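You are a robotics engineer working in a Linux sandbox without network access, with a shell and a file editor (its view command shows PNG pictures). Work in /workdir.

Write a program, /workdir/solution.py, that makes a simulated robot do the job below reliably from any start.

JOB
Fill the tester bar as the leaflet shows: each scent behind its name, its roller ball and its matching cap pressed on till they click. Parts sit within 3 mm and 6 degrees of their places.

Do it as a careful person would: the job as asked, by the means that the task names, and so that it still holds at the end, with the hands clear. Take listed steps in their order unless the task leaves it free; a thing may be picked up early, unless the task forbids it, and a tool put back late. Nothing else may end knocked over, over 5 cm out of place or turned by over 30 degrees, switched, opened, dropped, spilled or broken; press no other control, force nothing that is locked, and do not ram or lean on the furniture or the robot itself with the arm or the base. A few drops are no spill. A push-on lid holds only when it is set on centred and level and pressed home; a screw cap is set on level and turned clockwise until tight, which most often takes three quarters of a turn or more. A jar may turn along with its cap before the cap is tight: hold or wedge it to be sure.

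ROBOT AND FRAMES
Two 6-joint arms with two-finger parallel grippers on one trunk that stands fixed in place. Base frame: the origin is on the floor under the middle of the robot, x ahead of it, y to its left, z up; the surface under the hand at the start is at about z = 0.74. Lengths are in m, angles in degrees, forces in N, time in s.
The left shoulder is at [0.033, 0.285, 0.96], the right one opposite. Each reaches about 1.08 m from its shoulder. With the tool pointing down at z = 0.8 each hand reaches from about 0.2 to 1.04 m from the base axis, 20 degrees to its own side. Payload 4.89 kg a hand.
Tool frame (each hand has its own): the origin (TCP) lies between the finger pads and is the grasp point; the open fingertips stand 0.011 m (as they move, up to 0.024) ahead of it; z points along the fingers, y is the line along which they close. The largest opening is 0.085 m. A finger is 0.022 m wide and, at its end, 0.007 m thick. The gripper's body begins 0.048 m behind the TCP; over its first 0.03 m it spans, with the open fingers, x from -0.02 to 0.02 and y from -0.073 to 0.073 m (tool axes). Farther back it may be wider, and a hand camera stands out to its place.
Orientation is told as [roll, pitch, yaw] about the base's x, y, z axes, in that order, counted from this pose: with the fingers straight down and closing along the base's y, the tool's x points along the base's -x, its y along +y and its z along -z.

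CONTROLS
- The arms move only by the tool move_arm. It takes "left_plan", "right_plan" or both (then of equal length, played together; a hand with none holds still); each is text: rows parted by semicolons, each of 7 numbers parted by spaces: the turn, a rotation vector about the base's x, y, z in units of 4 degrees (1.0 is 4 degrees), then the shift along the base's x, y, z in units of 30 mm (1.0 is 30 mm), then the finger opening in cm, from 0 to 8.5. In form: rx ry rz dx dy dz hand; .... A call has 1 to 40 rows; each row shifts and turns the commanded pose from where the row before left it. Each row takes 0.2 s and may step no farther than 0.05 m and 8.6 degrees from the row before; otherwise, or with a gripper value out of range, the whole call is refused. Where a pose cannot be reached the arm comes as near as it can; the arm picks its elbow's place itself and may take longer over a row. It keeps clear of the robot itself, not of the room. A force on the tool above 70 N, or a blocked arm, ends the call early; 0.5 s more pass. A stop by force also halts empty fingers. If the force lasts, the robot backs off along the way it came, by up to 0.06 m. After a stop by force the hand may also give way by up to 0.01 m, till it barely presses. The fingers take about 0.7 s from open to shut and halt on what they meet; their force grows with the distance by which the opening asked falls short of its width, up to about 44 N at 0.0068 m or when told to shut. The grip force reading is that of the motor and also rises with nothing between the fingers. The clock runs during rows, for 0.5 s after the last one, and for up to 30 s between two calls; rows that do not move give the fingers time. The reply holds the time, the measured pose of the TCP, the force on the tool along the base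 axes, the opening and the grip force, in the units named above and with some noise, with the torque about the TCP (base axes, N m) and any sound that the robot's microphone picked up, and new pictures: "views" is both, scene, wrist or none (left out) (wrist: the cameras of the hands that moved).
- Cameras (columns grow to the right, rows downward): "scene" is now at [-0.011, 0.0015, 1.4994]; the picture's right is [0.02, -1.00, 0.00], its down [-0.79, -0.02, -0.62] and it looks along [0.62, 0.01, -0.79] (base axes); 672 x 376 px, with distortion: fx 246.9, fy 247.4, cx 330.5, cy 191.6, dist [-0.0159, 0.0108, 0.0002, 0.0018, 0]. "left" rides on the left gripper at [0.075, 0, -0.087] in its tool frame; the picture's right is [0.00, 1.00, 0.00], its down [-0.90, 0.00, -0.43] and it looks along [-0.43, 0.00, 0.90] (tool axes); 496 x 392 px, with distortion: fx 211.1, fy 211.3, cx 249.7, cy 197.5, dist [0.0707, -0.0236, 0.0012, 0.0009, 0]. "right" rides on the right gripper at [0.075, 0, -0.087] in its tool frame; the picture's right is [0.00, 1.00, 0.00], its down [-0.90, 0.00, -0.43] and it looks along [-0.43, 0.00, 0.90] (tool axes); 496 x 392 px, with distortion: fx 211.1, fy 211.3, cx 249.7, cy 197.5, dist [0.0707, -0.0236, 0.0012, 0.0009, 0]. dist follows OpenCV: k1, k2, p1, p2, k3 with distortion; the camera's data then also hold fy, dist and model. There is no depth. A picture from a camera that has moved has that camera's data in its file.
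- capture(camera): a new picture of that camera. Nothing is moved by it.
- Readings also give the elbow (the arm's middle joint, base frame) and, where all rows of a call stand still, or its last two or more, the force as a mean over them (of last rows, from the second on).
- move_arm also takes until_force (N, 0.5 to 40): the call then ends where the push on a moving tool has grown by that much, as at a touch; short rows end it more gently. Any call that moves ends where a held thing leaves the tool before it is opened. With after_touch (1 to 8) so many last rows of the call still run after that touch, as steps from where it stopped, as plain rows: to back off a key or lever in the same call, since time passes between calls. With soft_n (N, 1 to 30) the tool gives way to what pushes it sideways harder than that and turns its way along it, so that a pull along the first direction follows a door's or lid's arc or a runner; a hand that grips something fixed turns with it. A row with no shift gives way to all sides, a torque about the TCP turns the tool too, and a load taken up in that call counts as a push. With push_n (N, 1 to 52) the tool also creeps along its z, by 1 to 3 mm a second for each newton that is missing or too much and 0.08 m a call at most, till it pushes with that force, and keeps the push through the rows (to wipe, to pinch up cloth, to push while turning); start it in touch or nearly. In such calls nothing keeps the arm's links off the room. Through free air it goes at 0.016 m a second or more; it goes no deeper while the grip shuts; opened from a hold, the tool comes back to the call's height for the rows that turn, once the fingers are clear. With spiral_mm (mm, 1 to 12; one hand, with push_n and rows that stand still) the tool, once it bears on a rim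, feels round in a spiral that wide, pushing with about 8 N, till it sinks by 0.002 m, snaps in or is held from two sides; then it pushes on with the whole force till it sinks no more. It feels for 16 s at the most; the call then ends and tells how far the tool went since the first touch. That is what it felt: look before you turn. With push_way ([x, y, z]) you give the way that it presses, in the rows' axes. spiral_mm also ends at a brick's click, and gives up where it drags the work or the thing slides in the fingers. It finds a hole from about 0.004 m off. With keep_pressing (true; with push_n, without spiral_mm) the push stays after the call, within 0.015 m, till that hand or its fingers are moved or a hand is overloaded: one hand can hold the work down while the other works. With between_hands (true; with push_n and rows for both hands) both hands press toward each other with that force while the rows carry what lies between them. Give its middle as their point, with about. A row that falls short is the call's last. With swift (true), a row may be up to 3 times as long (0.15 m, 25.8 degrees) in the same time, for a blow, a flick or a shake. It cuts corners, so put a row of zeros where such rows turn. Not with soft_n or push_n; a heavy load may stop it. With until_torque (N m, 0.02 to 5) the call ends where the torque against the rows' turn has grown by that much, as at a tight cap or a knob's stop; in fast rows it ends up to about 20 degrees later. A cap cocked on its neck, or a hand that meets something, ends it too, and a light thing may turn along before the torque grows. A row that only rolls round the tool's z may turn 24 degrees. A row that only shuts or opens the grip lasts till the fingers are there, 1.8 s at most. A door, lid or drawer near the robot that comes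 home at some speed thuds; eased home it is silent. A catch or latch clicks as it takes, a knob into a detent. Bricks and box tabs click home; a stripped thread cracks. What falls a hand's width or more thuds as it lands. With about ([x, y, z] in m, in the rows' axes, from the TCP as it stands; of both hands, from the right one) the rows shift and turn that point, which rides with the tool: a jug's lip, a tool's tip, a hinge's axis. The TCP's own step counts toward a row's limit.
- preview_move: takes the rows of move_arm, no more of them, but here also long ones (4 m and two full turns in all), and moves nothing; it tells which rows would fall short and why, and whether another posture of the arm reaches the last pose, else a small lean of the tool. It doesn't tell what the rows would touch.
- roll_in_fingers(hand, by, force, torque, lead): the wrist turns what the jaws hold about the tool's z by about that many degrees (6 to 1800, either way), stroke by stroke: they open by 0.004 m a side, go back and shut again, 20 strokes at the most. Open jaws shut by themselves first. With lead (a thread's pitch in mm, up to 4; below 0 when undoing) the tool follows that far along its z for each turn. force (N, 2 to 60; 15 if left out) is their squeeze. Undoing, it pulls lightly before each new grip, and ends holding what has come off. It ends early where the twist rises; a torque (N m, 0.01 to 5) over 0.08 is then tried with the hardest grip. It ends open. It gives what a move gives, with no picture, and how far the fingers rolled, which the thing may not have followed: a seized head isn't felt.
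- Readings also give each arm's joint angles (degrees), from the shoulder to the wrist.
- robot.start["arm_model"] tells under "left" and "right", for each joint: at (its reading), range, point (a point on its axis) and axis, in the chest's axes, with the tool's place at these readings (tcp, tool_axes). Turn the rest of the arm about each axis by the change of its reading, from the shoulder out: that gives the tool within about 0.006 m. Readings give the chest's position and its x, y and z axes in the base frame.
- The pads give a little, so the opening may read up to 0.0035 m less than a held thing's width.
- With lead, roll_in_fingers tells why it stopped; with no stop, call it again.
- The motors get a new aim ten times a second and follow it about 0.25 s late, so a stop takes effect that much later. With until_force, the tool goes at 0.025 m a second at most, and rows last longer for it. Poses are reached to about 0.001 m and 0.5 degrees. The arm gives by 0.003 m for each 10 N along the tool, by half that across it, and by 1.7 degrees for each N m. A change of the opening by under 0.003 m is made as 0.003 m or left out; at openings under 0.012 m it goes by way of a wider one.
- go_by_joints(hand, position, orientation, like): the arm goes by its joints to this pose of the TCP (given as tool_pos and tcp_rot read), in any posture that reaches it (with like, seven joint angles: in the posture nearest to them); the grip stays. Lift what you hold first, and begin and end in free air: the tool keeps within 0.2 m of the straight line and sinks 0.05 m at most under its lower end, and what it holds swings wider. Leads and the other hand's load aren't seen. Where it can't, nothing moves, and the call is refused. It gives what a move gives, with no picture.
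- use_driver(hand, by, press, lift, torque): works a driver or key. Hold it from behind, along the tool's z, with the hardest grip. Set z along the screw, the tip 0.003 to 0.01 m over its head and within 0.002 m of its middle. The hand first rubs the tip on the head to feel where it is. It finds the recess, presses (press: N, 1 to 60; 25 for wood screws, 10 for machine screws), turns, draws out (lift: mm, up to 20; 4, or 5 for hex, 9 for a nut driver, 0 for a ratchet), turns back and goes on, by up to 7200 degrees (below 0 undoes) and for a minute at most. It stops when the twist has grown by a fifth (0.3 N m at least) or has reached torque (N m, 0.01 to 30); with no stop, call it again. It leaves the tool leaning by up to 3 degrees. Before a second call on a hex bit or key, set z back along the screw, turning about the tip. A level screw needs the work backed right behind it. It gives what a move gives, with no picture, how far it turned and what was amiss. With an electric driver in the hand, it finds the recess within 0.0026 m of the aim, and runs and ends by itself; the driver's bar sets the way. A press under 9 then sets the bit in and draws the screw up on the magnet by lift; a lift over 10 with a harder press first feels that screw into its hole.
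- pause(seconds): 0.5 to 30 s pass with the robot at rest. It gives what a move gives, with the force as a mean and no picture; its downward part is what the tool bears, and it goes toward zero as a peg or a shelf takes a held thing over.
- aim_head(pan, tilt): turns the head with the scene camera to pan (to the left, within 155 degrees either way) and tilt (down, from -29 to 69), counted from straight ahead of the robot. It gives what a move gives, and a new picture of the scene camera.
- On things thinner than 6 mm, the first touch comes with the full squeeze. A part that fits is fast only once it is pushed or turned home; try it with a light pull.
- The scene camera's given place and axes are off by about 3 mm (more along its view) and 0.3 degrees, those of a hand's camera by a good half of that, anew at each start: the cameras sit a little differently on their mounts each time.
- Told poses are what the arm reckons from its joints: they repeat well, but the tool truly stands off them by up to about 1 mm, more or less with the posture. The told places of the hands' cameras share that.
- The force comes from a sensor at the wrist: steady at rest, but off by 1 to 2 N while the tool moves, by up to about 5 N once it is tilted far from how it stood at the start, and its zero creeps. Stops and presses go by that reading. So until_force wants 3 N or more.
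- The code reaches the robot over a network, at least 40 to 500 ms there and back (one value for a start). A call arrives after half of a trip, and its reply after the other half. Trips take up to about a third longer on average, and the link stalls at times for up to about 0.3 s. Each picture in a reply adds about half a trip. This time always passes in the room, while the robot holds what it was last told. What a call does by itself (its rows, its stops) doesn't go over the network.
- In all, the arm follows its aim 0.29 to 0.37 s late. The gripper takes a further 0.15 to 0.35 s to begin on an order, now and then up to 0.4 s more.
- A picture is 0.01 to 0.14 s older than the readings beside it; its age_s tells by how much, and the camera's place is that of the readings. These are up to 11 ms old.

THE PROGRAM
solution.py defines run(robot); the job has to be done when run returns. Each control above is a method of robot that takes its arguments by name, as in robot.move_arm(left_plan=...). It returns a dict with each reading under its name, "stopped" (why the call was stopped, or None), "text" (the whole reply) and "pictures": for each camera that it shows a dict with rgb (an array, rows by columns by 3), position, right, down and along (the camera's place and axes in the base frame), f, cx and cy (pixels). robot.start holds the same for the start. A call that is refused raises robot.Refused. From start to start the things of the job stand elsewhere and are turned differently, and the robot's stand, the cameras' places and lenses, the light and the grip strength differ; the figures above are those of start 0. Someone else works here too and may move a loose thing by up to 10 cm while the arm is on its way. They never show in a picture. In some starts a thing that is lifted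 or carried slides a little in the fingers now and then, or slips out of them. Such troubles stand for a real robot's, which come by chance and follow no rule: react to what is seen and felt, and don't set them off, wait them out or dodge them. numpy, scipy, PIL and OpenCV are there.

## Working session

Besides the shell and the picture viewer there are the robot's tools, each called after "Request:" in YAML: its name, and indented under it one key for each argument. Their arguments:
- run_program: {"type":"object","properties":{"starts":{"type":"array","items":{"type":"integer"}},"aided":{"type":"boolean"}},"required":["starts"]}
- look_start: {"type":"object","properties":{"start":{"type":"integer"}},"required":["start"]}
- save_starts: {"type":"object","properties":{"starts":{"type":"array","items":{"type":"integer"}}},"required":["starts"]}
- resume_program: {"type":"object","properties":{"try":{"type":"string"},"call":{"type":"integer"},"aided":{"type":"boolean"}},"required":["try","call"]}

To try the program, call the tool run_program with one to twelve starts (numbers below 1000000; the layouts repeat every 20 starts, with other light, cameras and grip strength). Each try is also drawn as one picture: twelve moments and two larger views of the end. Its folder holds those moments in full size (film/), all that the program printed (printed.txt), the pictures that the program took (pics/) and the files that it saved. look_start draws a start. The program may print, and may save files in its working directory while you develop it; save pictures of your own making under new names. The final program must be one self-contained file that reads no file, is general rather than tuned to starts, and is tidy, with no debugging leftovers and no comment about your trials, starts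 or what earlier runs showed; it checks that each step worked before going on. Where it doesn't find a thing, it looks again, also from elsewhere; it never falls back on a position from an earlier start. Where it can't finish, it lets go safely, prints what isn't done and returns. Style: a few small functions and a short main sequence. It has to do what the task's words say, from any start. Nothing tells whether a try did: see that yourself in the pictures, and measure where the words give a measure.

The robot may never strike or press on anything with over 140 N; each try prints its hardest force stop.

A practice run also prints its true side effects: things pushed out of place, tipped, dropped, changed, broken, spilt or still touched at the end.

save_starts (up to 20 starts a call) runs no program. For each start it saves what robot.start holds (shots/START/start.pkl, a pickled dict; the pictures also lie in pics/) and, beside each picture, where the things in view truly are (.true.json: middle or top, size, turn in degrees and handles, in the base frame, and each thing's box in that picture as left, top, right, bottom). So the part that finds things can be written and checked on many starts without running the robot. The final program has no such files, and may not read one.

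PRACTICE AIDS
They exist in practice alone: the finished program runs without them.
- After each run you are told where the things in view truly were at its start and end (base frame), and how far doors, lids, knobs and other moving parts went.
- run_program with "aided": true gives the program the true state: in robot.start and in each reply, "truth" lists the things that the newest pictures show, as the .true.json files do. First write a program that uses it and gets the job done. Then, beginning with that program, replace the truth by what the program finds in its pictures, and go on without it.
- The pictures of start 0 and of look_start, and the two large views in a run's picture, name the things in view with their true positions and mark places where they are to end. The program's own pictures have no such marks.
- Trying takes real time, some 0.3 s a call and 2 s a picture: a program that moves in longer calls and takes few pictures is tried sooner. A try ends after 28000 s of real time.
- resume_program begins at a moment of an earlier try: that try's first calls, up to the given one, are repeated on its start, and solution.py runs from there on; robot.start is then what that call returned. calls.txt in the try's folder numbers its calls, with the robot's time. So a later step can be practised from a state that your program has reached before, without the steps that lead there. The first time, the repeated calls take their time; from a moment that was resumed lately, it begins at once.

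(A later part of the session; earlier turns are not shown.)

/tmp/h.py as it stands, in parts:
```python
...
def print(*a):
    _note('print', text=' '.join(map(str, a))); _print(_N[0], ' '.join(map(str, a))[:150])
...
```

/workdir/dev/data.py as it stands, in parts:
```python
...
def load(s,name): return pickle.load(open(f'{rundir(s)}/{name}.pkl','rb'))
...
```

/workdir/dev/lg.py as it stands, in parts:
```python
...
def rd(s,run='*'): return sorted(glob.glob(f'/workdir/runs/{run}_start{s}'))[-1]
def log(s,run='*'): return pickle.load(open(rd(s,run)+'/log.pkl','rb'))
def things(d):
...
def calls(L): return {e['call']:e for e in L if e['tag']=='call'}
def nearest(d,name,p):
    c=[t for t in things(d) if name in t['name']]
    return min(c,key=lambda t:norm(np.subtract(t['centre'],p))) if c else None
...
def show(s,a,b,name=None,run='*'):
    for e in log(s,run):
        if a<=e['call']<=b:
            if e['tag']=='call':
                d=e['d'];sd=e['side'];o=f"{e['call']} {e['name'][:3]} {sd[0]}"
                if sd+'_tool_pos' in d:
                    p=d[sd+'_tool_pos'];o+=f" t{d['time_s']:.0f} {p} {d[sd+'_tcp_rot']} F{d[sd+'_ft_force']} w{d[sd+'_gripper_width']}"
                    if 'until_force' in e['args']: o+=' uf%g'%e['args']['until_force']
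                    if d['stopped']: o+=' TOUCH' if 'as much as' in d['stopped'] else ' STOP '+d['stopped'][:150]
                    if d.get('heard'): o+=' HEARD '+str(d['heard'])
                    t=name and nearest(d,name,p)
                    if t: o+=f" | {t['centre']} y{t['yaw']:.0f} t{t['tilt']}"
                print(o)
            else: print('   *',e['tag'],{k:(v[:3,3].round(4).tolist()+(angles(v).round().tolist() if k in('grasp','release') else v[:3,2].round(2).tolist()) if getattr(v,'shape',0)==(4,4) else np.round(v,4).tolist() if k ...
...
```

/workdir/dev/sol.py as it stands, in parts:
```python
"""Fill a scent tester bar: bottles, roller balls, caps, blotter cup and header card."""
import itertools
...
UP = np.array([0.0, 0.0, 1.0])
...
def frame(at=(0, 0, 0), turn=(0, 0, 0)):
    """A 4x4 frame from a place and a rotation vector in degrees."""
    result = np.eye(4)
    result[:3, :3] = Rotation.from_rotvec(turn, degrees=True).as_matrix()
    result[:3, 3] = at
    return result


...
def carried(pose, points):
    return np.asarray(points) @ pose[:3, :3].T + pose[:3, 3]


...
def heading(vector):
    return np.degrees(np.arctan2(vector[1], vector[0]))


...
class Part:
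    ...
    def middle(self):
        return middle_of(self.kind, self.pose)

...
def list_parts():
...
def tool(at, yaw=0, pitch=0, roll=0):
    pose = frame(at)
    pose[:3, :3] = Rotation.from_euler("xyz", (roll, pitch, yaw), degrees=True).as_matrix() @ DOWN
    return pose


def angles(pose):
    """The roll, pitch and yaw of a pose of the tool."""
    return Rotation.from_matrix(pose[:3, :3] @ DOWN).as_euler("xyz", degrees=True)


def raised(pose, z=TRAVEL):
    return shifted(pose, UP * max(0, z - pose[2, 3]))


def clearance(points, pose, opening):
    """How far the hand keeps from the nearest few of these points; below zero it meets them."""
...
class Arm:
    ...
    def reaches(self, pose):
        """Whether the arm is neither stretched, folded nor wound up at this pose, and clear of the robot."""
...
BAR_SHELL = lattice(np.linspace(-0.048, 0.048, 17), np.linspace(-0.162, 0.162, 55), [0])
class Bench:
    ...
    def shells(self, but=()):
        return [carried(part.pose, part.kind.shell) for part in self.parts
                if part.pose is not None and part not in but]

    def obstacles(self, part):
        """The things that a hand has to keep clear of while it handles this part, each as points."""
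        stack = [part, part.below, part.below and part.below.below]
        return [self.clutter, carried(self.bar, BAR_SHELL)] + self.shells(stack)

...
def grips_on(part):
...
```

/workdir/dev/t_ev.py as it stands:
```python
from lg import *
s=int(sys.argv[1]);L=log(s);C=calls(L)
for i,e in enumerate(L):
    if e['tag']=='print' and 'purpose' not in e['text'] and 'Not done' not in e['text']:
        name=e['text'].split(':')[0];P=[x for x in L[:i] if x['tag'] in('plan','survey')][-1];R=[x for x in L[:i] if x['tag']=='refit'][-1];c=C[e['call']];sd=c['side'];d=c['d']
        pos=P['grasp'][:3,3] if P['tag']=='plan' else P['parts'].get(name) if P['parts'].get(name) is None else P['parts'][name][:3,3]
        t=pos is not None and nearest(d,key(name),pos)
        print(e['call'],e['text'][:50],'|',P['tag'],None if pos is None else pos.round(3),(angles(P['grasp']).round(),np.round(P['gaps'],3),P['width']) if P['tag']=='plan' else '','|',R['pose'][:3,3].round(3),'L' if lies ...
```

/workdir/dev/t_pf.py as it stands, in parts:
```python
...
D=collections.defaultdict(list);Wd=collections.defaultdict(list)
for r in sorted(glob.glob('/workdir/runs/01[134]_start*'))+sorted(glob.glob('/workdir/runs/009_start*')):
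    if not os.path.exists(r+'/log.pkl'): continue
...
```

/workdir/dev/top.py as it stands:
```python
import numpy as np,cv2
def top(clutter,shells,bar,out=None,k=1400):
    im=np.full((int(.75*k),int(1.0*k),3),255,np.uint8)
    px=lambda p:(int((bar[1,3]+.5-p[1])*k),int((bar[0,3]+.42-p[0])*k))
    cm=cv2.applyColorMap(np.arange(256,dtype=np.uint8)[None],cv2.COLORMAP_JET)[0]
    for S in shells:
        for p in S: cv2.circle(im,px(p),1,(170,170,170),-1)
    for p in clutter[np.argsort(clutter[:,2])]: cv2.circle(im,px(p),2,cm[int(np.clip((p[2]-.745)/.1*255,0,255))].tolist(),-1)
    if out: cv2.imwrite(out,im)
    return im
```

```bash
cd /workdir/dev; python3 t_ev.py 88 | cut -c1-300; python3 lg.py 88 1575 1660 card | cut -c1-230 | head -60
```

```text
103 peony bottle: it is not where it was | plan [0.77  0.008 0.805] (array([0., 0., 0.]), array([0.027, 0.089]), 0.02) | [0.771 0.008 0.74 ] S 1 | tcp None | true ([0.772, 0.008, 0.773], 0)
274 peony bottle: it is not where it was | plan [0.77  0.008 0.805] (array([0., 0., 0.]), array([0.025, 0.022]), 0.02) | [0.771 0.009 0.74 ] S 1 | tcp None | true ([0.772, 0.008, 0.773], 0)
922 fern cap: no hand can get at it | plan [0.752 0.051 0.781] (array([  0., -12.,  75.]), array([0.014, 0.02 ]), 0.0216) | [0.755 0.053 0.74 ] S 2 | tcp [0.6011, -0.0864, 0.8609] | true ([0.779, -0.033, 0.751], 90)
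1105 fern cap: no hand can get at it | survey [0.694 0.124 0.751]  | [0.379 0.017 0.751] L 2 | tcp None | true ([0.706, 0.136, 0.751], 90)
1253 fern cap: no hand can get at it | plan [0.38  0.    0.779] (array([0., 0., 0.]), array([0.148, 0.021]), 0.0216) | [0.38  0.001 0.74 ] S 2 | tcp [0.6026, 0.1352, 0.8618] | true ([0.601, 0.001, 0.822], 0)
1335 fern cap: no hand can get at it | survey [0.694 0.124 0.751]  | [0.38  0.001 0.74 ] S 2 | tcp None | true ([0.706, 0.136, 0.751], 90)
1415 fern cap: no hand can get at it | survey [0.694 0.125 0.751]  | [0.38  0.001 0.74 ] S 2 | tcp None | true ([0.706, 0.136, 0.751], 90)
1490 fern cap: no hand can get at it | survey [0.695 0.125 0.751]  | [0.38  0.001 0.74 ] S 2 | tcp None | true ([0.706, 0.136, 0.751], 90)
1656 header card: it did not go in | plan [0.758 0.184 0.874] (array([  0.,   0., -90.]), array([0.096, 0.177]), 0.003) | [0.759 0.185 0.744] S 2 | tcp [0.6408, 0.022, 0.8984] | true ([0.641, 0.029, 0.835], 8)
1575 mov r t2040 [0.7459, -0.1463, 0.8417] [0.2, -0.2, 0.1] F[0.9, 0.0, -0.4] w0.0467 | [0.763, 0.186, 0.809] y-90 t2
1576 mov r t2043 [0.7459, -0.1464, 0.7962] [0.3, -0.2, 0.1] F[0.9, 0.3, -0.5] w0.0467 uf8 | [0.763, 0.186, 0.809] y-90 t2
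1577 mov r t2045 [0.7459, -0.1464, 0.7964] [0.2, -0.2, 0.1] F[0.3, 0.0, 2.7] w0.0335 | [0.763, 0.186, 0.809] y-90 t2
   * pick {'part': 'blotter cup', 'held': [-0.0004, 0.0, 0.0549, -0.0, 0.0, -1.0]}
1578 mov r t2046 [0.7456, -0.1467, 0.9543] [0.2, -0.1, 0.1] F[1.1, 0.0, -1.7] w0.0335 | [0.763, 0.186, 0.809] y-90 t2
1579 mov r t2048 [0.605, -0.1318, 0.9552] [-0.2, -0.1, 0.1] F[1.0, 0.2, -1.0] w0.0335 | [0.763, 0.186, 0.809] y-90 t2
1580 cap r
   * sight_bar {'ok': True, 'bar': [0.6042, 0.0023, 0.7737, 0.0, 0.0, 1.0]}
1581 mov r t2051 [0.6073, -0.1304, 0.9555] [0.1, -0.4, -74.4] F[0.6, 0.0, -1.8] w0.0335 | [0.763, 0.186, 0.809] y-90 t2
1582 mov r t2052 [0.6067, -0.1304, 0.8361] [0.0, 0.1, -74.3] F[0.3, 0.3, -0.8] w0.0335 | [0.763, 0.186, 0.809] y-90 t2
1583 mov r t2053 [0.6068, -0.1309, 0.8367] [0.0, 0.1, -74.3] F[0.7, 0.1, -1.2] w0.0335 | [0.763, 0.186, 0.809] y-90 t2
1584 mov r t2057 [0.6077, -0.1316, 0.8067] [0.0, 0.0, -74.3] F[0.8, 0.3, -0.6] w0.0335 uf12 TOUCH | [0.763, 0.186, 0.809] y-90 t2
   * insert {'part': 'blotter cup', 'ok': True, 'goal': [0.6072, -0.1312, 0.7497, 0.0, 0.0, 1.0], 'pose': [0.6078, -0.132, 0.7518, 0.0, 0.0, 1.0]}
1585 mov r t2058 [0.6078, -0.1316, 0.8067] [0.0, 0.1, -74.3] F[0.7, 0.2, -0.8] w0.0464 | [0.763, 0.186, 0.809] y-90 t2
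   * fit_in {'part': 'blotter cup'}
   * plan {'part': 'header card', 'side': 'left', 'grasp': [0.758, 0.184, 0.874, 0.0, 0.0, -90.0], 'release': [0.6394, 0.0247, 0.8797, 0.0, 0.0, -89.0], 'width': 0.003, 'gaps': [0.0959, 0.1769]}
1586 mov r t2060 [0.6072, -0.1319, 0.9548] [0.1, 0.1, -74.3] F[1.0, 0.1, -1.1] w0.0464 | [0.763, 0.186, 0.809] y-90 t2
1587 mov r t2063 [0.4491, -0.499, 1.0504] [0.1, 0.2, 0.1] F[0.7, 0.1, -0.7] w0.0464 | [0.763, 0.186, 0.809] y-90 t2
1588 mov r t2064 [0.4507, -0.5006, 1.0494] [-0.1, -0.2, -0.5] F[0.9, 0.5, -1.3] w0.0464 | [0.763, 0.186, 0.809] y-90 t2
1589 mov l t2067 [0.6985, 0.185, 0.9557] [0.3, 0.0, 0.1] F[0.0, 0.4, -0.1] w0.0853 | [0.763, 0.186, 0.809] y-90 t2
1590 mov l t2069 [0.6973, 0.183, 0.9546] [-0.1, 0.1, 0.1] F[1.0, 1.4, 0.0] w0.0853 | [0.763, 0.186, 0.809] y-90 t2
1591 cap l
   * refit {'ok': np.True_, 'part': 'header card', 'pose': [0.7594, 0.1849, 0.744, 0.0, 0.0, 1.0], 'n': 1}
1592 mov l t2072 [0.76, 0.1857, 0.9544] [-0.2, -0.2, -90.1] F[0.4, 1.4, -0.2] w0.026 | [0.763, 0.186, 0.809] y-90 t2
1593 mov l t2073 [0.7594, 0.1844, 0.9295] [0.3, 0.2, -90.0] F[0.4, 1.4, 0.8] w0.026 | [0.763, 0.186, 0.809] y-90 t2
1594 cap l
   * refit {'ok': np.True_, 'part': 'header card', 'pose': [0.7594, 0.1849, 0.744, 0.0, 0.0, 1.0], 'n': 2}
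1595 mov l t2074 [0.7597, 0.1846, 0.9177] [-0.4, -0.2, -90.0] F[0.8, 0.8, 0.2] w0.026 | [0.763, 0.186, 0.809] y-90 t2
1596 mov l t2077 [0.7597, 0.1848, 0.8747] [-0.4, -0.2, -90.0] F[0.7, 1.3, 0.1] w0.026 uf8 | [0.763, 0.186, 0.809] y-90 t2
1597 mov l t2078 [0.7596, 0.1849, 0.8746] [-0.4, -0.2, -90.0] F[0.4, 1.3, 0.7] w0.0027 | [0.76, 0.185, 0.809] y-90 t0
   * pick {'part': 'header card', 'held': [0.0006, 0.0, 0.1307, 0.0, 0.0, -1.0]}
1598 mov l t2080 [0.7596, 0.1847, 0.9944] [-0.4, -0.2, -90.0] F[0.8, 1.1, -0.6] w0.0027 | [0.76, 0.186, 0.929] y-90 t0
1599 mov l t2083 [0.6381, 0.0259, 0.9954] [0.4, -0.1, 0.3] F[0.7, 1.4, -0.6] w0.0027 | [0.639, 0.027, 0.93] y0 t0
1600 mov l t2084 [0.6394, 0.0242, 0.9959] [-0.1, 0.0, -0.3] F[0.7, 1.2, -0.8] w0.0027 | [0.64, 0.025, 0.93] y0 t0
1601 cap l
   * sight_bar {'ok': True, 'bar': [0.6046, 0.0022, 0.7737, 0.0, 0.0, 1.0]}
1602 mov l t2087 [0.6403, 0.0234, 0.9944] [0.0, -0.4, -90.1] F[0.8, 1.1, -0.6] w0.0027 | [0.641, 0.024, 0.929] y-90 t0
1603 mov l t2089 [0.6403, 0.023, 0.9122] [0.0, 0.2, -90.0] F[0.6, 1.7, -0.2] w0.0027 | [0.641, 0.024, 0.847] y-90 t0
1604 mov l t2091 [0.6405, 0.022, 0.9015] [0.0, -0.1, -89.9] F[0.1, -1.5, 0.4] w0.0027 uf12 TOUCH | [0.641, 0.023, 0.836] y-90 t1
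1605 mov l t2092 [0.6402, 0.0238, 0.9089] [0.1, 0.4, -90.0] F[1.1, 1.3, -1.2] w0.0027 | [0.641, 0.026, 0.844] y-90 t2
1606 mov l t2093 [0.6413, 0.0235, 0.912] [0.0, -0.1, -90.0] F[0.1, 1.0, -0.8] w0.0027 | [0.642, 0.025, 0.847] y-90 t1
1607 mov l t2096 [0.6409, 0.0231, 0.9005] [-0.2, 0.1, -90.0] F[0.5, 1.4, -0.7] w0.0027 uf12 TOUCH | [0.642, 0.026, 0.835] y-90 t2
1608 mov l t2096 [0.641, 0.0232, 0.9086] [-0.1, 0.1, -90.0] F[0.5, 1.6, -1.1] w0.0027 | [0.642, 0.026, 0.844] y-90 t2
1609 mov l t2097 [0.6399, 0.0236, 0.9118] [-0.2, -0.4, -90.0] F[0.6, 1.6, -1.3] w0.0027 | [0.641, 0.025, 0.847] y-90 t2
1610 mov l t2098 [0.6399, 0.0244, 0.9128] [-0.2, -0.4, -90.0] F[0.2, 1.4, -1.3] w0.0027 | [0.641, 0.026, 0.848] y-90 t2
1611 mov l t2101 [0.6398, 0.0231, 0.8981] [0.0, -0.1, -90.0] F[0.6, 1.4, -1.0] w0.0027 uf12 TOUCH | [0.641, 0.027, 0.834] y-90 t4
1612 mov l t2102 [0.6398, 0.0244, 0.9071] [0.0, -0.1, -90.0] F[0.4, 1.6, -0.9] w0.0027 | [0.641, 0.028, 0.842] y-90 t5
1613 mov l t2103 [0.64, 0.0243, 0.9122] [0.0, -0.1, -90.0] F[0.7, 1.7, -1.2] w0.0027 | [0.641, 0.028, 0.848] y-90 t5
1614 mov l t2104 [0.6398, 0.0242, 0.9124] [0.0, -0.1, -90.0] F[1.0, 1.6, -1.2] w0.0027 | [0.641, 0.028, 0.848] y-90 t5
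1615 mov l t2104 [0.6411, 0.0251, 0.912] [0.0, -0.1, -90.0] F[0.8, 1.4, -0.7] w0.0027 | [0.642, 0.029, 0.848] y-90 t5
1616 mov l t2105 [0.641, 0.0251, 0.9121] [0.0, -0.1, -90.0] F[0.4, 1.1, -0.6] w0.0027 | [0.642, 0.029, 0.848] y-90 t5
1617 mov l t2108 [0.6408, 0.0241, 0.8948] [-0.2, 0.1, -90.3] F[0.2, 1.8, -1.0] w0.0027 uf12 TOUCH | [0.641, 0.029, 0.831] y-90 t6
1618 mov l t2110 [0.6407, 0.0245, 0.9032] [-0.1, -0.3, -90.3] F[0.1, 1.4, -1.1] w0.0027 | [0.642, 0.029, 0.839] y-90 t6
1619 mov l t2110 [0.6395, 0.0223, 0.9121] [-0.1, 0.1, -90.3] F[1.0, 1.5, -1.2] w0.0027 | [0.64, 0.028, 0.848] y-90 t6
1620 mov l t2114 [0.6402, 0.0221, 0.8926] [-0.1, 0.5, -90.2] F[0.5, 1.0, -0.9] w0.0027 uf12 TOUCH | [0.641, 0.029, 0.829] y-90 t8
1621 mov l t2115 [0.6404, 0.0228, 0.9016] [-0.1, 0.0, -90.2] F[0.7, 1.9, -0.6] w0.0027 | [0.641, 0.029, 0.838] y-90 t7
1622 mov l t2116 [0.6395, 0.0243, 0.9114] [-0.1, -0.1, -90.2] F[0.7, 1.0, -1.6] w0.0027 | [0.64, 0.03, 0.848] y-90 t7
1623 mov l t2116 [0.6395, 0.0242, 0.9124] [-0.1, 0.0, -90.2] F[0.8, 0.5, -1.4] w0.0027 | [0.64, 0.03, 0.848] y-90 t7
1624 mov l t2120 [0.64, 0.0238, 0.8909] [-0.1, 0.4, -90.2] F[-0.1, 1.4, 0.5] w0.0027 uf12 TOUCH | [0.641, 0.031, 0.827] y-90 t9
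1625 mov l t2121 [0.6392, 0.025, 0.8999] [0.1, 0.0, -90.2] F[0.3, 1.2, -1.2] w0.0027 | [0.64, 0.032, 0.836] y-90 t8
```

View /workdir/runs/015_start88/film.png

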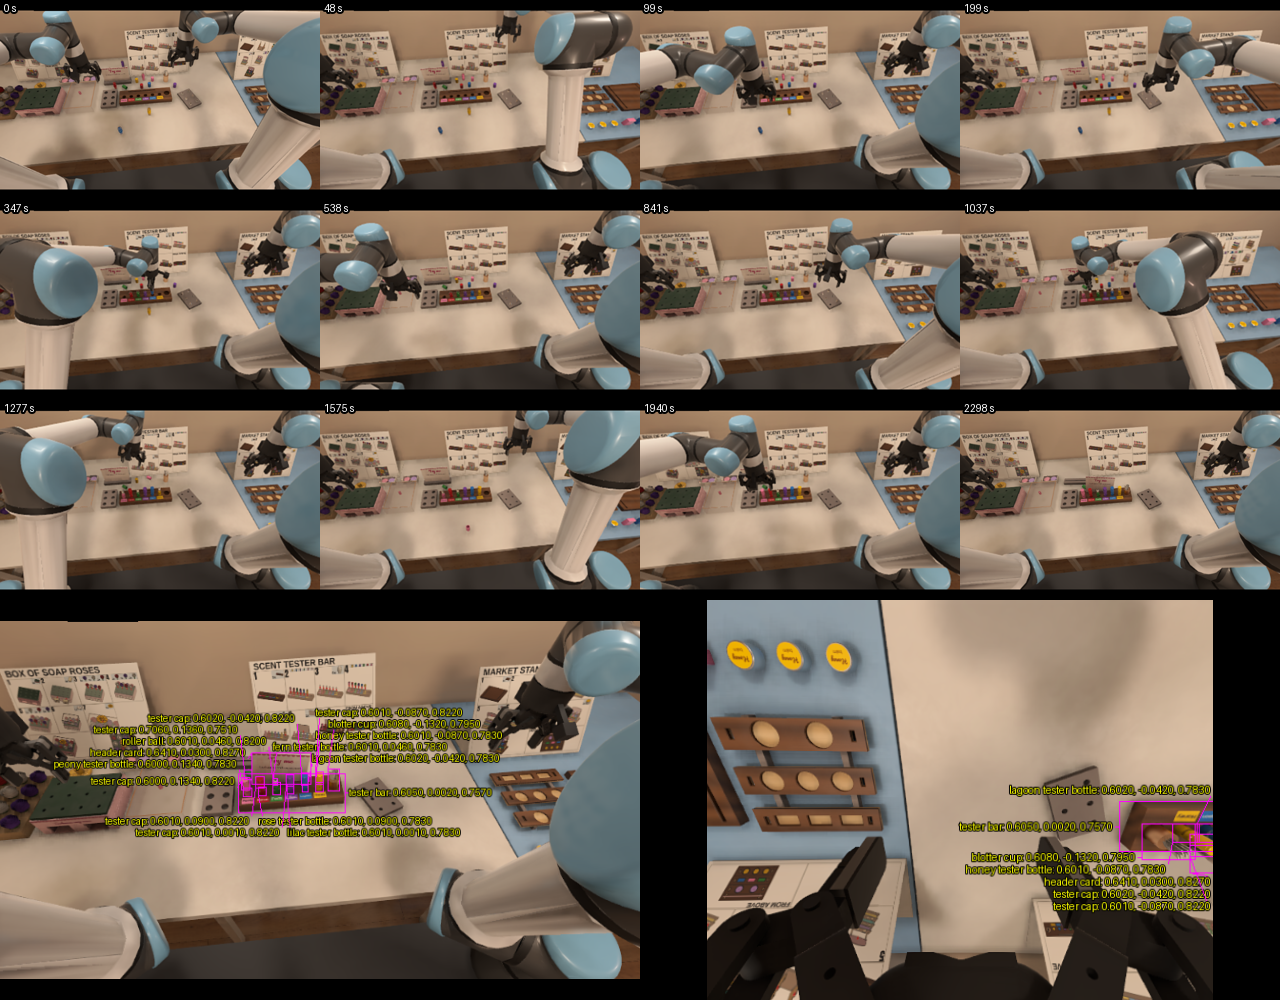

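```bash
cd /workdir/dev; python3 lg.py 88 1652 1662 card | cut -c1-200; python3 lg.py 88 1728 1760 card | cut -c1-200; cat > t_cs.py <<'EOF'
from lg import *
import os
for r in sorted(glob.glob('/workdir/runs/01[1345]_start*'))+sorted(glob.glob('/workdir/runs/009_start*')):
    if not os.path.exists(r+'/log.pkl'): continue
    L=pickle.load(open(r+'/log.pkl','rb'));C=calls(L)
    for i,e in enumerate(L):
        if e['tag']=='insert' and 'card' in e['part']:
            cs=[C[n] for n in range(e['first']+1,e['call']+1) if C[n]['args'].get('until_force')]
            c=cs[0];s=c['side'];a=C[c['call']-1]
            held=[x for x in L[:i] if x['tag']=='pick'][-1]['held']
            P=lambda c:tool(c['d'][s+'_tool_pos'],*c['d'][s+'_tcp_rot'][::-1])
            f0,f1=[carried(inv(e['goal']),(P(x)@held)[:3,3])*1000 for x in(a,c)]
            dF=np.subtract(c['d'][s+'_ft_force'],a['d'][s+'_ft_force'])
            o=''
            for d in (a['d'],C[min(e['call']+2,max(C))]['d']):
                t=nearest(d,'header card',(0,0,0));b=nearest(d,'tester bar',(0,0,0))
                if t and b: o+=str((carried(inv(frame(b['centre'],UP*(b['yaw']+90))),t['centre'])*1000).round(1))+f"t{t['tilt']} "
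            print(r[-11:],s[0],len(cs),f0[:2].round(1),f1.round(1),dF.round(1),o)
EOF
python3 t_cs.py
```

```text
1652 mov l t2161 [0.6399, 0.0245, 0.8909] [-0.2, 0.1, -90.1] F[0.7, 1.5, 0.7] w0.0027 uf12 TOUCH | [0.641, 0.032, 0.827] y-90 t9
1653 mov l t2162 [0.6394, 0.0245, 0.8987] [-0.2, 0.1, -90.1] F[1.0, 1.3, -0.9] w0.0027 | [0.64, 0.032, 0.835] y-90 t9
1654 mov l t2163 [0.641, 0.0226, 0.9121] [0.0, -0.3, -90.2] F[0.1, 1.3, -1.1] w0.0027 | [0.642, 0.029, 0.849] y-90 t9
1655 mov l t2167 [0.6411, 0.022, 0.8908] [-0.1, -0.3, -90.0] F[-0.5, 1.4, 0.4] w0.0032 uf12 TOUCH | [0.642, 0.029, 0.827] y-90 t9
1656 mov l t2168 [0.6408, 0.022, 0.8984] [0.0, -0.5, -90.1] F[-0.2, 1.2, -1.3] w0.0027 | [0.641, 0.029, 0.835] y-90 t8
   * insert {'part': 'header card', 'ok': False, 'goal': [0.6402, 0.0242, 0.7497, 0.0, 0.0, 1.0], 'pose': [0.6408, 0.0214, 0.7677, 0.0, 0.01, 1.0]}
   * print {'text': 'header card: it did not go in'}
1657 mov l t2169 [0.6416, 0.0222, 0.9951] [0.1, -0.4, -90.1] F[0.5, 1.2, -0.7] w0.0027 | [0.642, 0.029, 0.931] y-90 t9
1658 mov l t2171 [0.7599, 0.1852, 0.9953] [-0.4, 0.0, -90.2] F[-0.6, 1.0, -0.4] w0.0027 | [0.76, 0.193, 0.932] y-90 t9
1659 mov l t2172 [0.7592, 0.1846, 0.9045] [-0.5, -0.4, -89.7] F[0.4, 0.9, -0.8] w0.0027 | [0.759, 0.192, 0.841] y-90 t9
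1660 mov l t2176 [0.7593, 0.1846, 0.8841] [-0.5, -0.6, -89.7] F[0.8, 1.0, 0.5] w0.0027 uf5 TOUCH | [0.76, 0.192, 0.821] y-90 t8
1661 mov l t2177 [0.7592, 0.1845, 0.8841] [-0.5, -0.1, -89.7] F[0.7, 1.1, -0.4] w0.026 | [0.759, 0.193, 0.817] y-90 t6
1662 mov l t2178 [0.759, 0.1845, 0.9553] [-0.5, -0.1, -89.6] F[0.7, 1.4, -0.7] w0.026 | [0.759, 0.193, 0.817] y-90 t6
1728 mov r t2238 [0.6898, -0.2199, 0.9993] [0.1, -0.2, 0.1] F[0.5, 0.3, -1.2] w0.0853 | [0.759, 0.193, 0.817] y-90 t6
1729 cap r
1730 mov r t2240 [0.5216, -0.2473, 1.0002] [0.1, -0.4, -0.4] F[0.8, 0.2, -1.1] w0.0853 | [0.759, 0.193, 0.817] y-90 t6
1731 cap r
1732 mov r t2241 [0.5507, -0.2189, 0.9996] [0.0, 0.3, 0.1] F[0.4, 0.2, -0.4] w0.0853 | [0.759, 0.193, 0.817] y-90 t6
1733 cap r
1734 mov r t2243 [0.3816, -0.2482, 0.9996] [0.2, 0.1, 0.1] F[0.8, 0.1, -1.1] w0.0853 | [0.759, 0.193, 0.817] y-90 t6
1735 cap r
1736 mov r t2244 [0.4103, -0.219, 1.0012] [-0.2, -0.2, 0.1] F[0.4, 0.0, -0.7] w0.0853 | [0.759, 0.193, 0.817] y-90 t6
1737 mov r t2245 [0.4105, -0.2203, 1.0] [0.0, 0.3, -0.4] F[0.1, 0.3, -1.0] w0.0853 | [0.759, 0.193, 0.817] y-90 t6
1738 cap r
   * sight_bar {'ok': True, 'bar': [0.6047, 0.0017, 0.7737, 0.0, 0.0, 1.0]}
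   * survey {'bar': [0.6047, 0.0017, 0.7737, 0.0, 0.0, 1.0]}
   * plan {'part': 'header card', 'side': 'left', 'grasp': [0.766, 0.188, 0.874, 0.0, 0.0, 82.0], 'release': [0.6399, 0.0241, 0.8797, 0.0, 0.0, 91.0], 'width': 0.003, 'gaps': [0.0288, 0.1809]}
1739 mov r t2252 [0.449, -0.4997, 1.0498] [0.2, -0.4, 0.2] F[0.8, 0.5, -1.0] w0.0853 | [0.759, 0.193, 0.817] y-90 t6
1740 mov r t2253 [0.4503, -0.5004, 1.0493] [0.1, 0.1, 0.2] F[0.8, 0.0, -1.2] w0.0853 | [0.759, 0.193, 0.817] y-90 t6
1741 mov l t2257 [0.7057, 0.1977, 0.9558] [0.0, 0.3, -7.8] F[0.1, 0.3, -0.8] w0.0853 | [0.759, 0.193, 0.817] y-90 t6
1742 mov l t2258 [0.7074, 0.1956, 0.9546] [0.1, -0.2, -7.8] F[0.8, 1.3, 0.2] w0.0853 | [0.759, 0.193, 0.817] y-90 t6
1743 cap l
   * refit {'ok': np.True_, 'part': 'header card', 'pose': [0.7642, 0.1854, 0.7441, 0.0, 0.0, 1.0], 'n': 1}
1744 mov l t2262 [0.7642, 0.1845, 0.9549] [-0.1, -0.1, 85.3] F[-0.3, 1.5, -0.2] w0.026 | [0.759, 0.193, 0.817] y-90 t6
1745 mov l t2263 [0.7641, 0.1853, 0.9287] [-0.1, -0.1, 85.1] F[0.2, 0.7, 0.5] w0.026 | [0.759, 0.193, 0.817] y-90 t6
1746 cap l
   * refit {'ok': np.True_, 'part': 'header card', 'pose': [0.7641, 0.1853, 0.7443, 0.0, 0.0, 1.0], 'n': 2}
1747 mov l t2264 [0.7639, 0.1851, 0.9192] [-0.1, 0.4, 85.6] F[0.3, 0.9, 0.7] w0.026 | [0.759, 0.193, 0.817] y-90 t6
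1748 mov l t2267 [0.7637, 0.185, 0.8746] [-0.1, 0.4, 85.6] F[0.0, 1.4, 0.9] w0.026 uf8 | [0.759, 0.193, 0.817] y-90 t6
1749 mov l t2268 [0.7638, 0.185, 0.8745] [-0.2, 0.4, 85.6] F[0.0, 1.6, 1.0] w0.0027 | [0.765, 0.192, 0.817] y-94 t6
   * pick {'part': 'header card', 'held': [-0.0013, 0.0, 0.1303, -0.0, -0.0, -1.0]}
1750 mov l t2270 [0.7634, 0.185, 0.995] [-0.1, 0.4, 85.6] F[0.7, 1.6, -0.6] w0.0027 | [0.765, 0.192, 0.938] y-94 t6
1751 mov l t2272 [0.6412, 0.0243, 0.9952] [0.0, 0.2, 0.1] F[0.2, 2.0, -0.3] w0.0027 | [0.649, 0.025, 0.938] y-180 t6
1752 cap l
   * sight_bar {'ok': True, 'bar': [0.6045, 0.0022, 0.7737, 0.0, 0.0, 1.0]}
1753 mov l t2276 [0.6406, 0.0237, 0.9948] [0.3, 0.1, 89.8] F[0.0, 0.8, 0.0] w0.0027 | [0.641, 0.031, 0.938] y-90 t6
1754 mov l t2277 [0.6393, 0.0227, 0.9947] [-0.2, 0.2, 89.7] F[0.0, 1.3, -0.4] w0.0027 | [0.641, 0.03, 0.938] y-90 t6
1755 mov l t2278 [0.6401, 0.0224, 0.9124] [-0.2, -0.3, 90.2] F[0.4, 0.5, -0.1] w0.0027 | [0.641, 0.03, 0.855] y-90 t6
1756 mov l t2279 [0.6401, 0.0224, 0.9125] [-0.1, -0.4, 90.2] F[0.3, 0.4, 0.2] w0.0027 | [0.641, 0.03, 0.855] y-90 t6
1757 mov l t2280 [0.6389, 0.0213, 0.9125] [-0.1, -0.4, 90.2] F[0.7, 0.7, 0.1] w0.0027 | [0.64, 0.029, 0.855] y-90 t7
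1758 mov l t2280 [0.6402, 0.0223, 0.9124] [-0.1, -0.4, 90.2] F[0.8, 0.5, -0.3] w0.0027 | [0.641, 0.03, 0.855] y-90 t6
1759 mov l t2285 [0.6403, 0.0216, 0.8854] [0.0, -0.4, 90.2] F[0.3, 1.0, 0.0] w0.0027 uf12 TOUCH | [0.641, 0.031, 0.829] y-90 t8
   * insert {'part': 'header card', 'ok': True, 'goal': [0.64, 0.0241, 0.7497, 0.0, 0.0, 1.0], 'pose': [0.6403, 0.0238, 0.7551, 0.0, -0.01, 1.0]}
1760 mov l t2286 [0.6403, 0.0227, 0.8855] [0.0, -0.4, 90.2] F[0.3, 1.1, 0.3] w0.026 | [0.641, 0.03, 0.827] y-90 t9
   * fit_in {'part': 'header card'}
011_start48 l 2 [0.4 0.2] [ 0.4 -0.2 24. ] [0.6 0.4 0. ] [34. 22. 89.]t0 [36. 22. 58.]t0 
011_start49 l 1 [-0.6 -0.1] [ 0.4 -0.2 -0.1] [ 0.1 -0.1  1.6] [35.4 22.4 90. ]t0 [35.4 22.4 58. ]t0 
011_start50 l 1 [-0.1 -0.3] [ 0.8 -0.1  0.1] [0.8 0.1 1.6] [34. 22. 90.]t0 [34. 22. 58.]t2 
011_start52 l 1 [-0.  -0.2] [ 0.6 -0.3  0. ] [-0.1  0.6  1.1] [35.6 21.5 90. ]t0 [35.6 21.5 58. ]t0 
011_start53 l 1 [-0.2 -0.1] [ 0.5 -0.2  0.2] [ 0.1 -0.1  0.4] [34.8 21.8 89. ]t0 [38.8 21.7 58. ]t3 
011_start54 l 1 [-0.6 -0.4] [-0.2 -0.4  0.1] [-0.2 -0.7  1.1] [36. 22. 90.]t0 [37. 22. 58.]t0 
011_start55 l 1 [ 0.4 -0.2] [ 0.   0.2 -0.3] [-0.1  0.7  2.4] [37. 22. 90.]t0 [34. 22. 58.]t3 
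011_start57 l 1 [ 0.1 -0.1] [ 0.2 -0.3 -0.1] [-0.4 -0.1  0.8] [36. 22. 89.]t0 [36. 22. 58.]t0 
013_start70 l 1 [0.4 0.2] [0.7 0.3 0.3] [ 1.  -0.2  2.6] [35. 23. 90.]t1 [38. 23. 58.]t3 
013_start71 r 1 [-0.2 -0.1] [0.9 0.3 0.3] [-0.2  0.6  1. ] [34.6 22.6 90. ]t0 [36.6 21.6 58. ]t0 
013_start74 l 1 [-0.  -0.5] [ 0.5 -0.3 -0.1] [-1.  -0.2  1.6] [36. 22. 90.]t1 [36. 22. 58.]t0 
013_start76 l 1 [0.2 0.5] [0.1 0.1 0.3] [-0.2 -0.4  1.4] [37.4 21.4 90. ]t0 [38.4 21.3 58. ]t2 
013_start78 r 1 [0.2 0.4] [0.8 0.5 3.3] [-0.2  0.1  1.6] [36.1 22.9 87. ]t0 [36.1 22.9 58. ]t0 
014_start75 l 1 [-0.1 -0.1] [ 0.7 -0.2 -0.2] [0.7 0.1 1. ] [34. 23. 91.]t0 [36. 22. 58.]t0 
014_start79 l 1 [-0.1 -0.1] [ 0.3 -0.4  0.1] [-0.1  0.1  2.2] [35.7 20.8 90. ]t0 [35.7 20.8 58. ]t0 
014_start86 l 1 [ 0.1 -0.4] [ 0.  -0.7 -0.3] [0.  0.  1.5] [36. 22. 91.]t0 [36. 22. 58.]t0 
014_start87 l 1 [-0.4 -0.3] [ 0.2 -0.1  0.4] [ 0.1 -0.2  0.2] [35. 22. 89.]t0 [36. 22. 58.]t0 
014_start91 r 1 [0.5 0.1] [ 0.6 -0.3  0.1] [-0.6 -0.2  2. ] [35.6 22.6 89. ]t0 [38.6 21.7 58. ]t3 
014_start96 l 1 [-0.4 -0. ] [-0.1 -0.2  0. ] [0.1 0.5 1.1] [36.4 21.4 90. ]t0 [36.4 21.4 58. ]t0 
014_start98 r 1 [-0.2 -0.4] [ 0.8 -0.1  0.3] [-0.2  0.1  1.1] [35.1 22.  91. ]t1 [35.1 22.  58. ]t1 
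015_start80 l 4 [ 0.2 -0.3] [ 1.2  0.8 26.6] [-0.6  1.6  1.8] [35. 21. 85.]t0 [36. 22. 58.]t0 
015_start83 l 1 [-0.2  0.6] [ 0.1  0.3 -0.3] [-0.4  0.8  1.4] [35. 22. 90.]t0 [35. 22. 58.]t0 
015_start88 l 13 [ 0.1 -0.1] [ 0.3 -1.8 21.1] [-0.5 -3.2  0.6] [36. 22. 90.]t0 [155. 191. 175.]t9 
015_start88 l 1 [0.4 0.4] [ 0.3 -0.3  5.3] [-0.5  0.5  0.3] [36. 28. 98.]t6 [36. 28. 70.]t9 
015_start92 l 1 [0.3 0.3] [ 0.7 -0.5 -0.3] [-0.3  0.2  0.2] [35.4 23.5 91. ]t1 [35.4 23.5 58. ]t0 
015_start95 l 1 [-0.4 -0.2] [-0.4 -0.  -0.3] [ 0.6 -0.2  2. ] [35. 22. 91.]t0 [36. 22. 58.]t0 
015_start99 l 1 [ 0.2 -0. ] [ 0.3 -0.3  7.4] [-1.2  0.9  1.5] [36.7 20.7 84. ]t1 [33.7 20.8 58. ]t3 
009_start40 l 1 [-0.2  0.2] [ 0.1 -0.5 -0.2] [-0.3 -0.1  1.8] [36. 23. 87.]t0 [34. 23. 58.]t2 
009_start41 l 1 [-0.   0.2] [-0.   0.2  0.1] [-0.6 -0.2 -0.1] [35.6 21.6 86. ]t1 [35.6 21.6 58. ]t0 
009_start42 r 1 [ 0.1 -0.2] [0.6 0.4 0.2] [-0.2 -0.1  0.5] [36.6 22.6 85. ]t0 [38.6 22.7 58. ]t2 
009_start43 l 1 [0.2 0.1] [0.7 0.1 0.3] [-0.2 -0.2  0.2] [36. 22. 86.]t0 [38. 22. 58.]t3 
009_start44 l 1 [-0.2  0.2] [ 0.7  0.4 -0.1] [0.2 0.1 0.2] [34.8 21.8 86. ]t0 [38.8 22.7 58. ]t3 
009_start45 l 1 [-1.2 -0.3] [ 0.5 -0.1  0.1] [0.6 0.2 1. ] [34. 22. 86.]t0 [36. 22. 58.]t0 
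```

```bash
cd /workdir/dev; cat > t_p88.py <<'EOF'
from lg import *
from top import top
s=88;L=log(s)
class B0(Bench):
    def __init__(s): s.parts,s.misses=list_parts(),[]
class A0(Arm):
    def __init__(s,side): s.side,s.sign=side,1 if side=='left' else -1
S=[e for e in L if e['tag']=='survey']
for e in (S[0],S[-4]):
    b=B0();b.bar=e['bar'];b.clutter=e['clutter'].astype(float);b.arms=[A0('left'),A0('right')];b.busy=b.arms[0]
    for p in b.parts: p.done=p.name not in e['parts'];p.pose=b.bar@frame(p.seat) if p.done else e['parts'][p.name]
    p=[p for p in b.parts if p.name=='fern cap'][0]
    print(e['call'],p.middle,heading(p.pose[:3,2]))
    for g in grips_on(p):
        P=p.pose@g.pose;gaps=[clearance(q,P,g.opening) for q in b.obstacles(p)]
        print(angles(P).round(),g.width,[a.reaches(P) and a.reaches(raised(P)) for a in b.arms],round(min(gaps)*1000,1),int(np.argmin(gaps)))
    c=b.clutter[norm(b.clutter[:,:2]-p.middle[:2],axis=1)<.06];print(len(c))
cv2.imwrite('/tmp/a.png',top(b.clutter,b.shells()+[carried(b.bar,BAR_SHELL)],b.bar,k=1300))
EOF
python3 t_p88.py
```

```text
100 [0.7053 0.1366 0.7509] 46.836433245983216
[ 0.  0. 47.] 0.0216 [np.True_, np.True_] -11.3 18
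[ -0. -15.  47.] 0.0216 [np.True_, np.True_] 3.0 18
[ 0. 15. 47.] 0.0216 [np.True_, np.False_] -26.8 18
[ -0. -30.  47.] 0.0216 [np.True_, np.True_] 3.5 1
[ 0. 30. 47.] 0.0216 [np.True_, np.False_] -41.3 18
[   0.    0. -133.] 0.0216 [np.True_, np.False_] -27.1 18
[   0.  -15. -133.] 0.0216 [np.True_, np.False_] -38.9 18
[   0.   15. -133.] 0.0216 [np.True_, np.False_] -7.3 18
[   0.  -30. -133.] 0.0216 [np.True_, np.False_] -41.3 18
[   0.   30. -133.] 0.0216 [np.True_, np.False_] 3.5 1
[  0.   0. 137.] 0.032 [np.False_, np.True_] -26.0 18
[  0.   0. 137.] 0.032 [np.False_, np.True_] -26.0 18
[  0.   0. 137.] 0.032 [np.False_, np.True_] -26.0 18
[  0.   0. -43.] 0.032 [np.True_, np.True_] -12.7 18
[  0.   0. -43.] 0.032 [np.True_, np.True_] -14.7 18
[  0.   0. -43.] 0.032 [np.True_, np.True_] -9.0 18
95
1415 [0.7051 0.1365 0.7509] 47.567909592203144
[ 0.  0. 48.] 0.0216 [np.True_, np.True_] -10.6 18
[  0. -15.  48.] 0.0216 [np.True_, np.True_] -8.6 7
[-0. 15. 48.] 0.0216 [np.True_, np.False_] -26.7 18
[  0. -30.  48.] 0.0216 [np.True_, np.True_] -9.6 7
[ 0. 30. 48.] 0.0216 [np.True_, np.False_] -41.1 18
[   0.    0. -132.] 0.0216 [np.True_, np.False_] -27.1 18
[   0.  -15. -132.] 0.0216 [np.True_, np.False_] -38.9 18
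[   0.   15. -132.] 0.0216 [np.True_, np.False_] -7.3 18
[   0.  -30. -132.] 0.0216 [np.True_, np.False_] -42.5 18
[   0.   30. -132.] 0.0216 [np.True_, np.False_] -6.6 7
[  0.   0. 138.] 0.032 [np.False_, np.True_] -26.5 18
[  0.   0. 138.] 0.032 [np.False_, np.True_] -26.5 18
[  0.   0. 138.] 0.032 [np.False_, np.True_] -26.5 18
[  0.   0. -42.] 0.032 [np.True_, np.True_] -13.1 18
[  0.   0. -42.] 0.032 [np.True_, np.True_] -14.4 18
[  0.   0. -42.] 0.032 [np.True_, np.True_] -8.6 18
87
```

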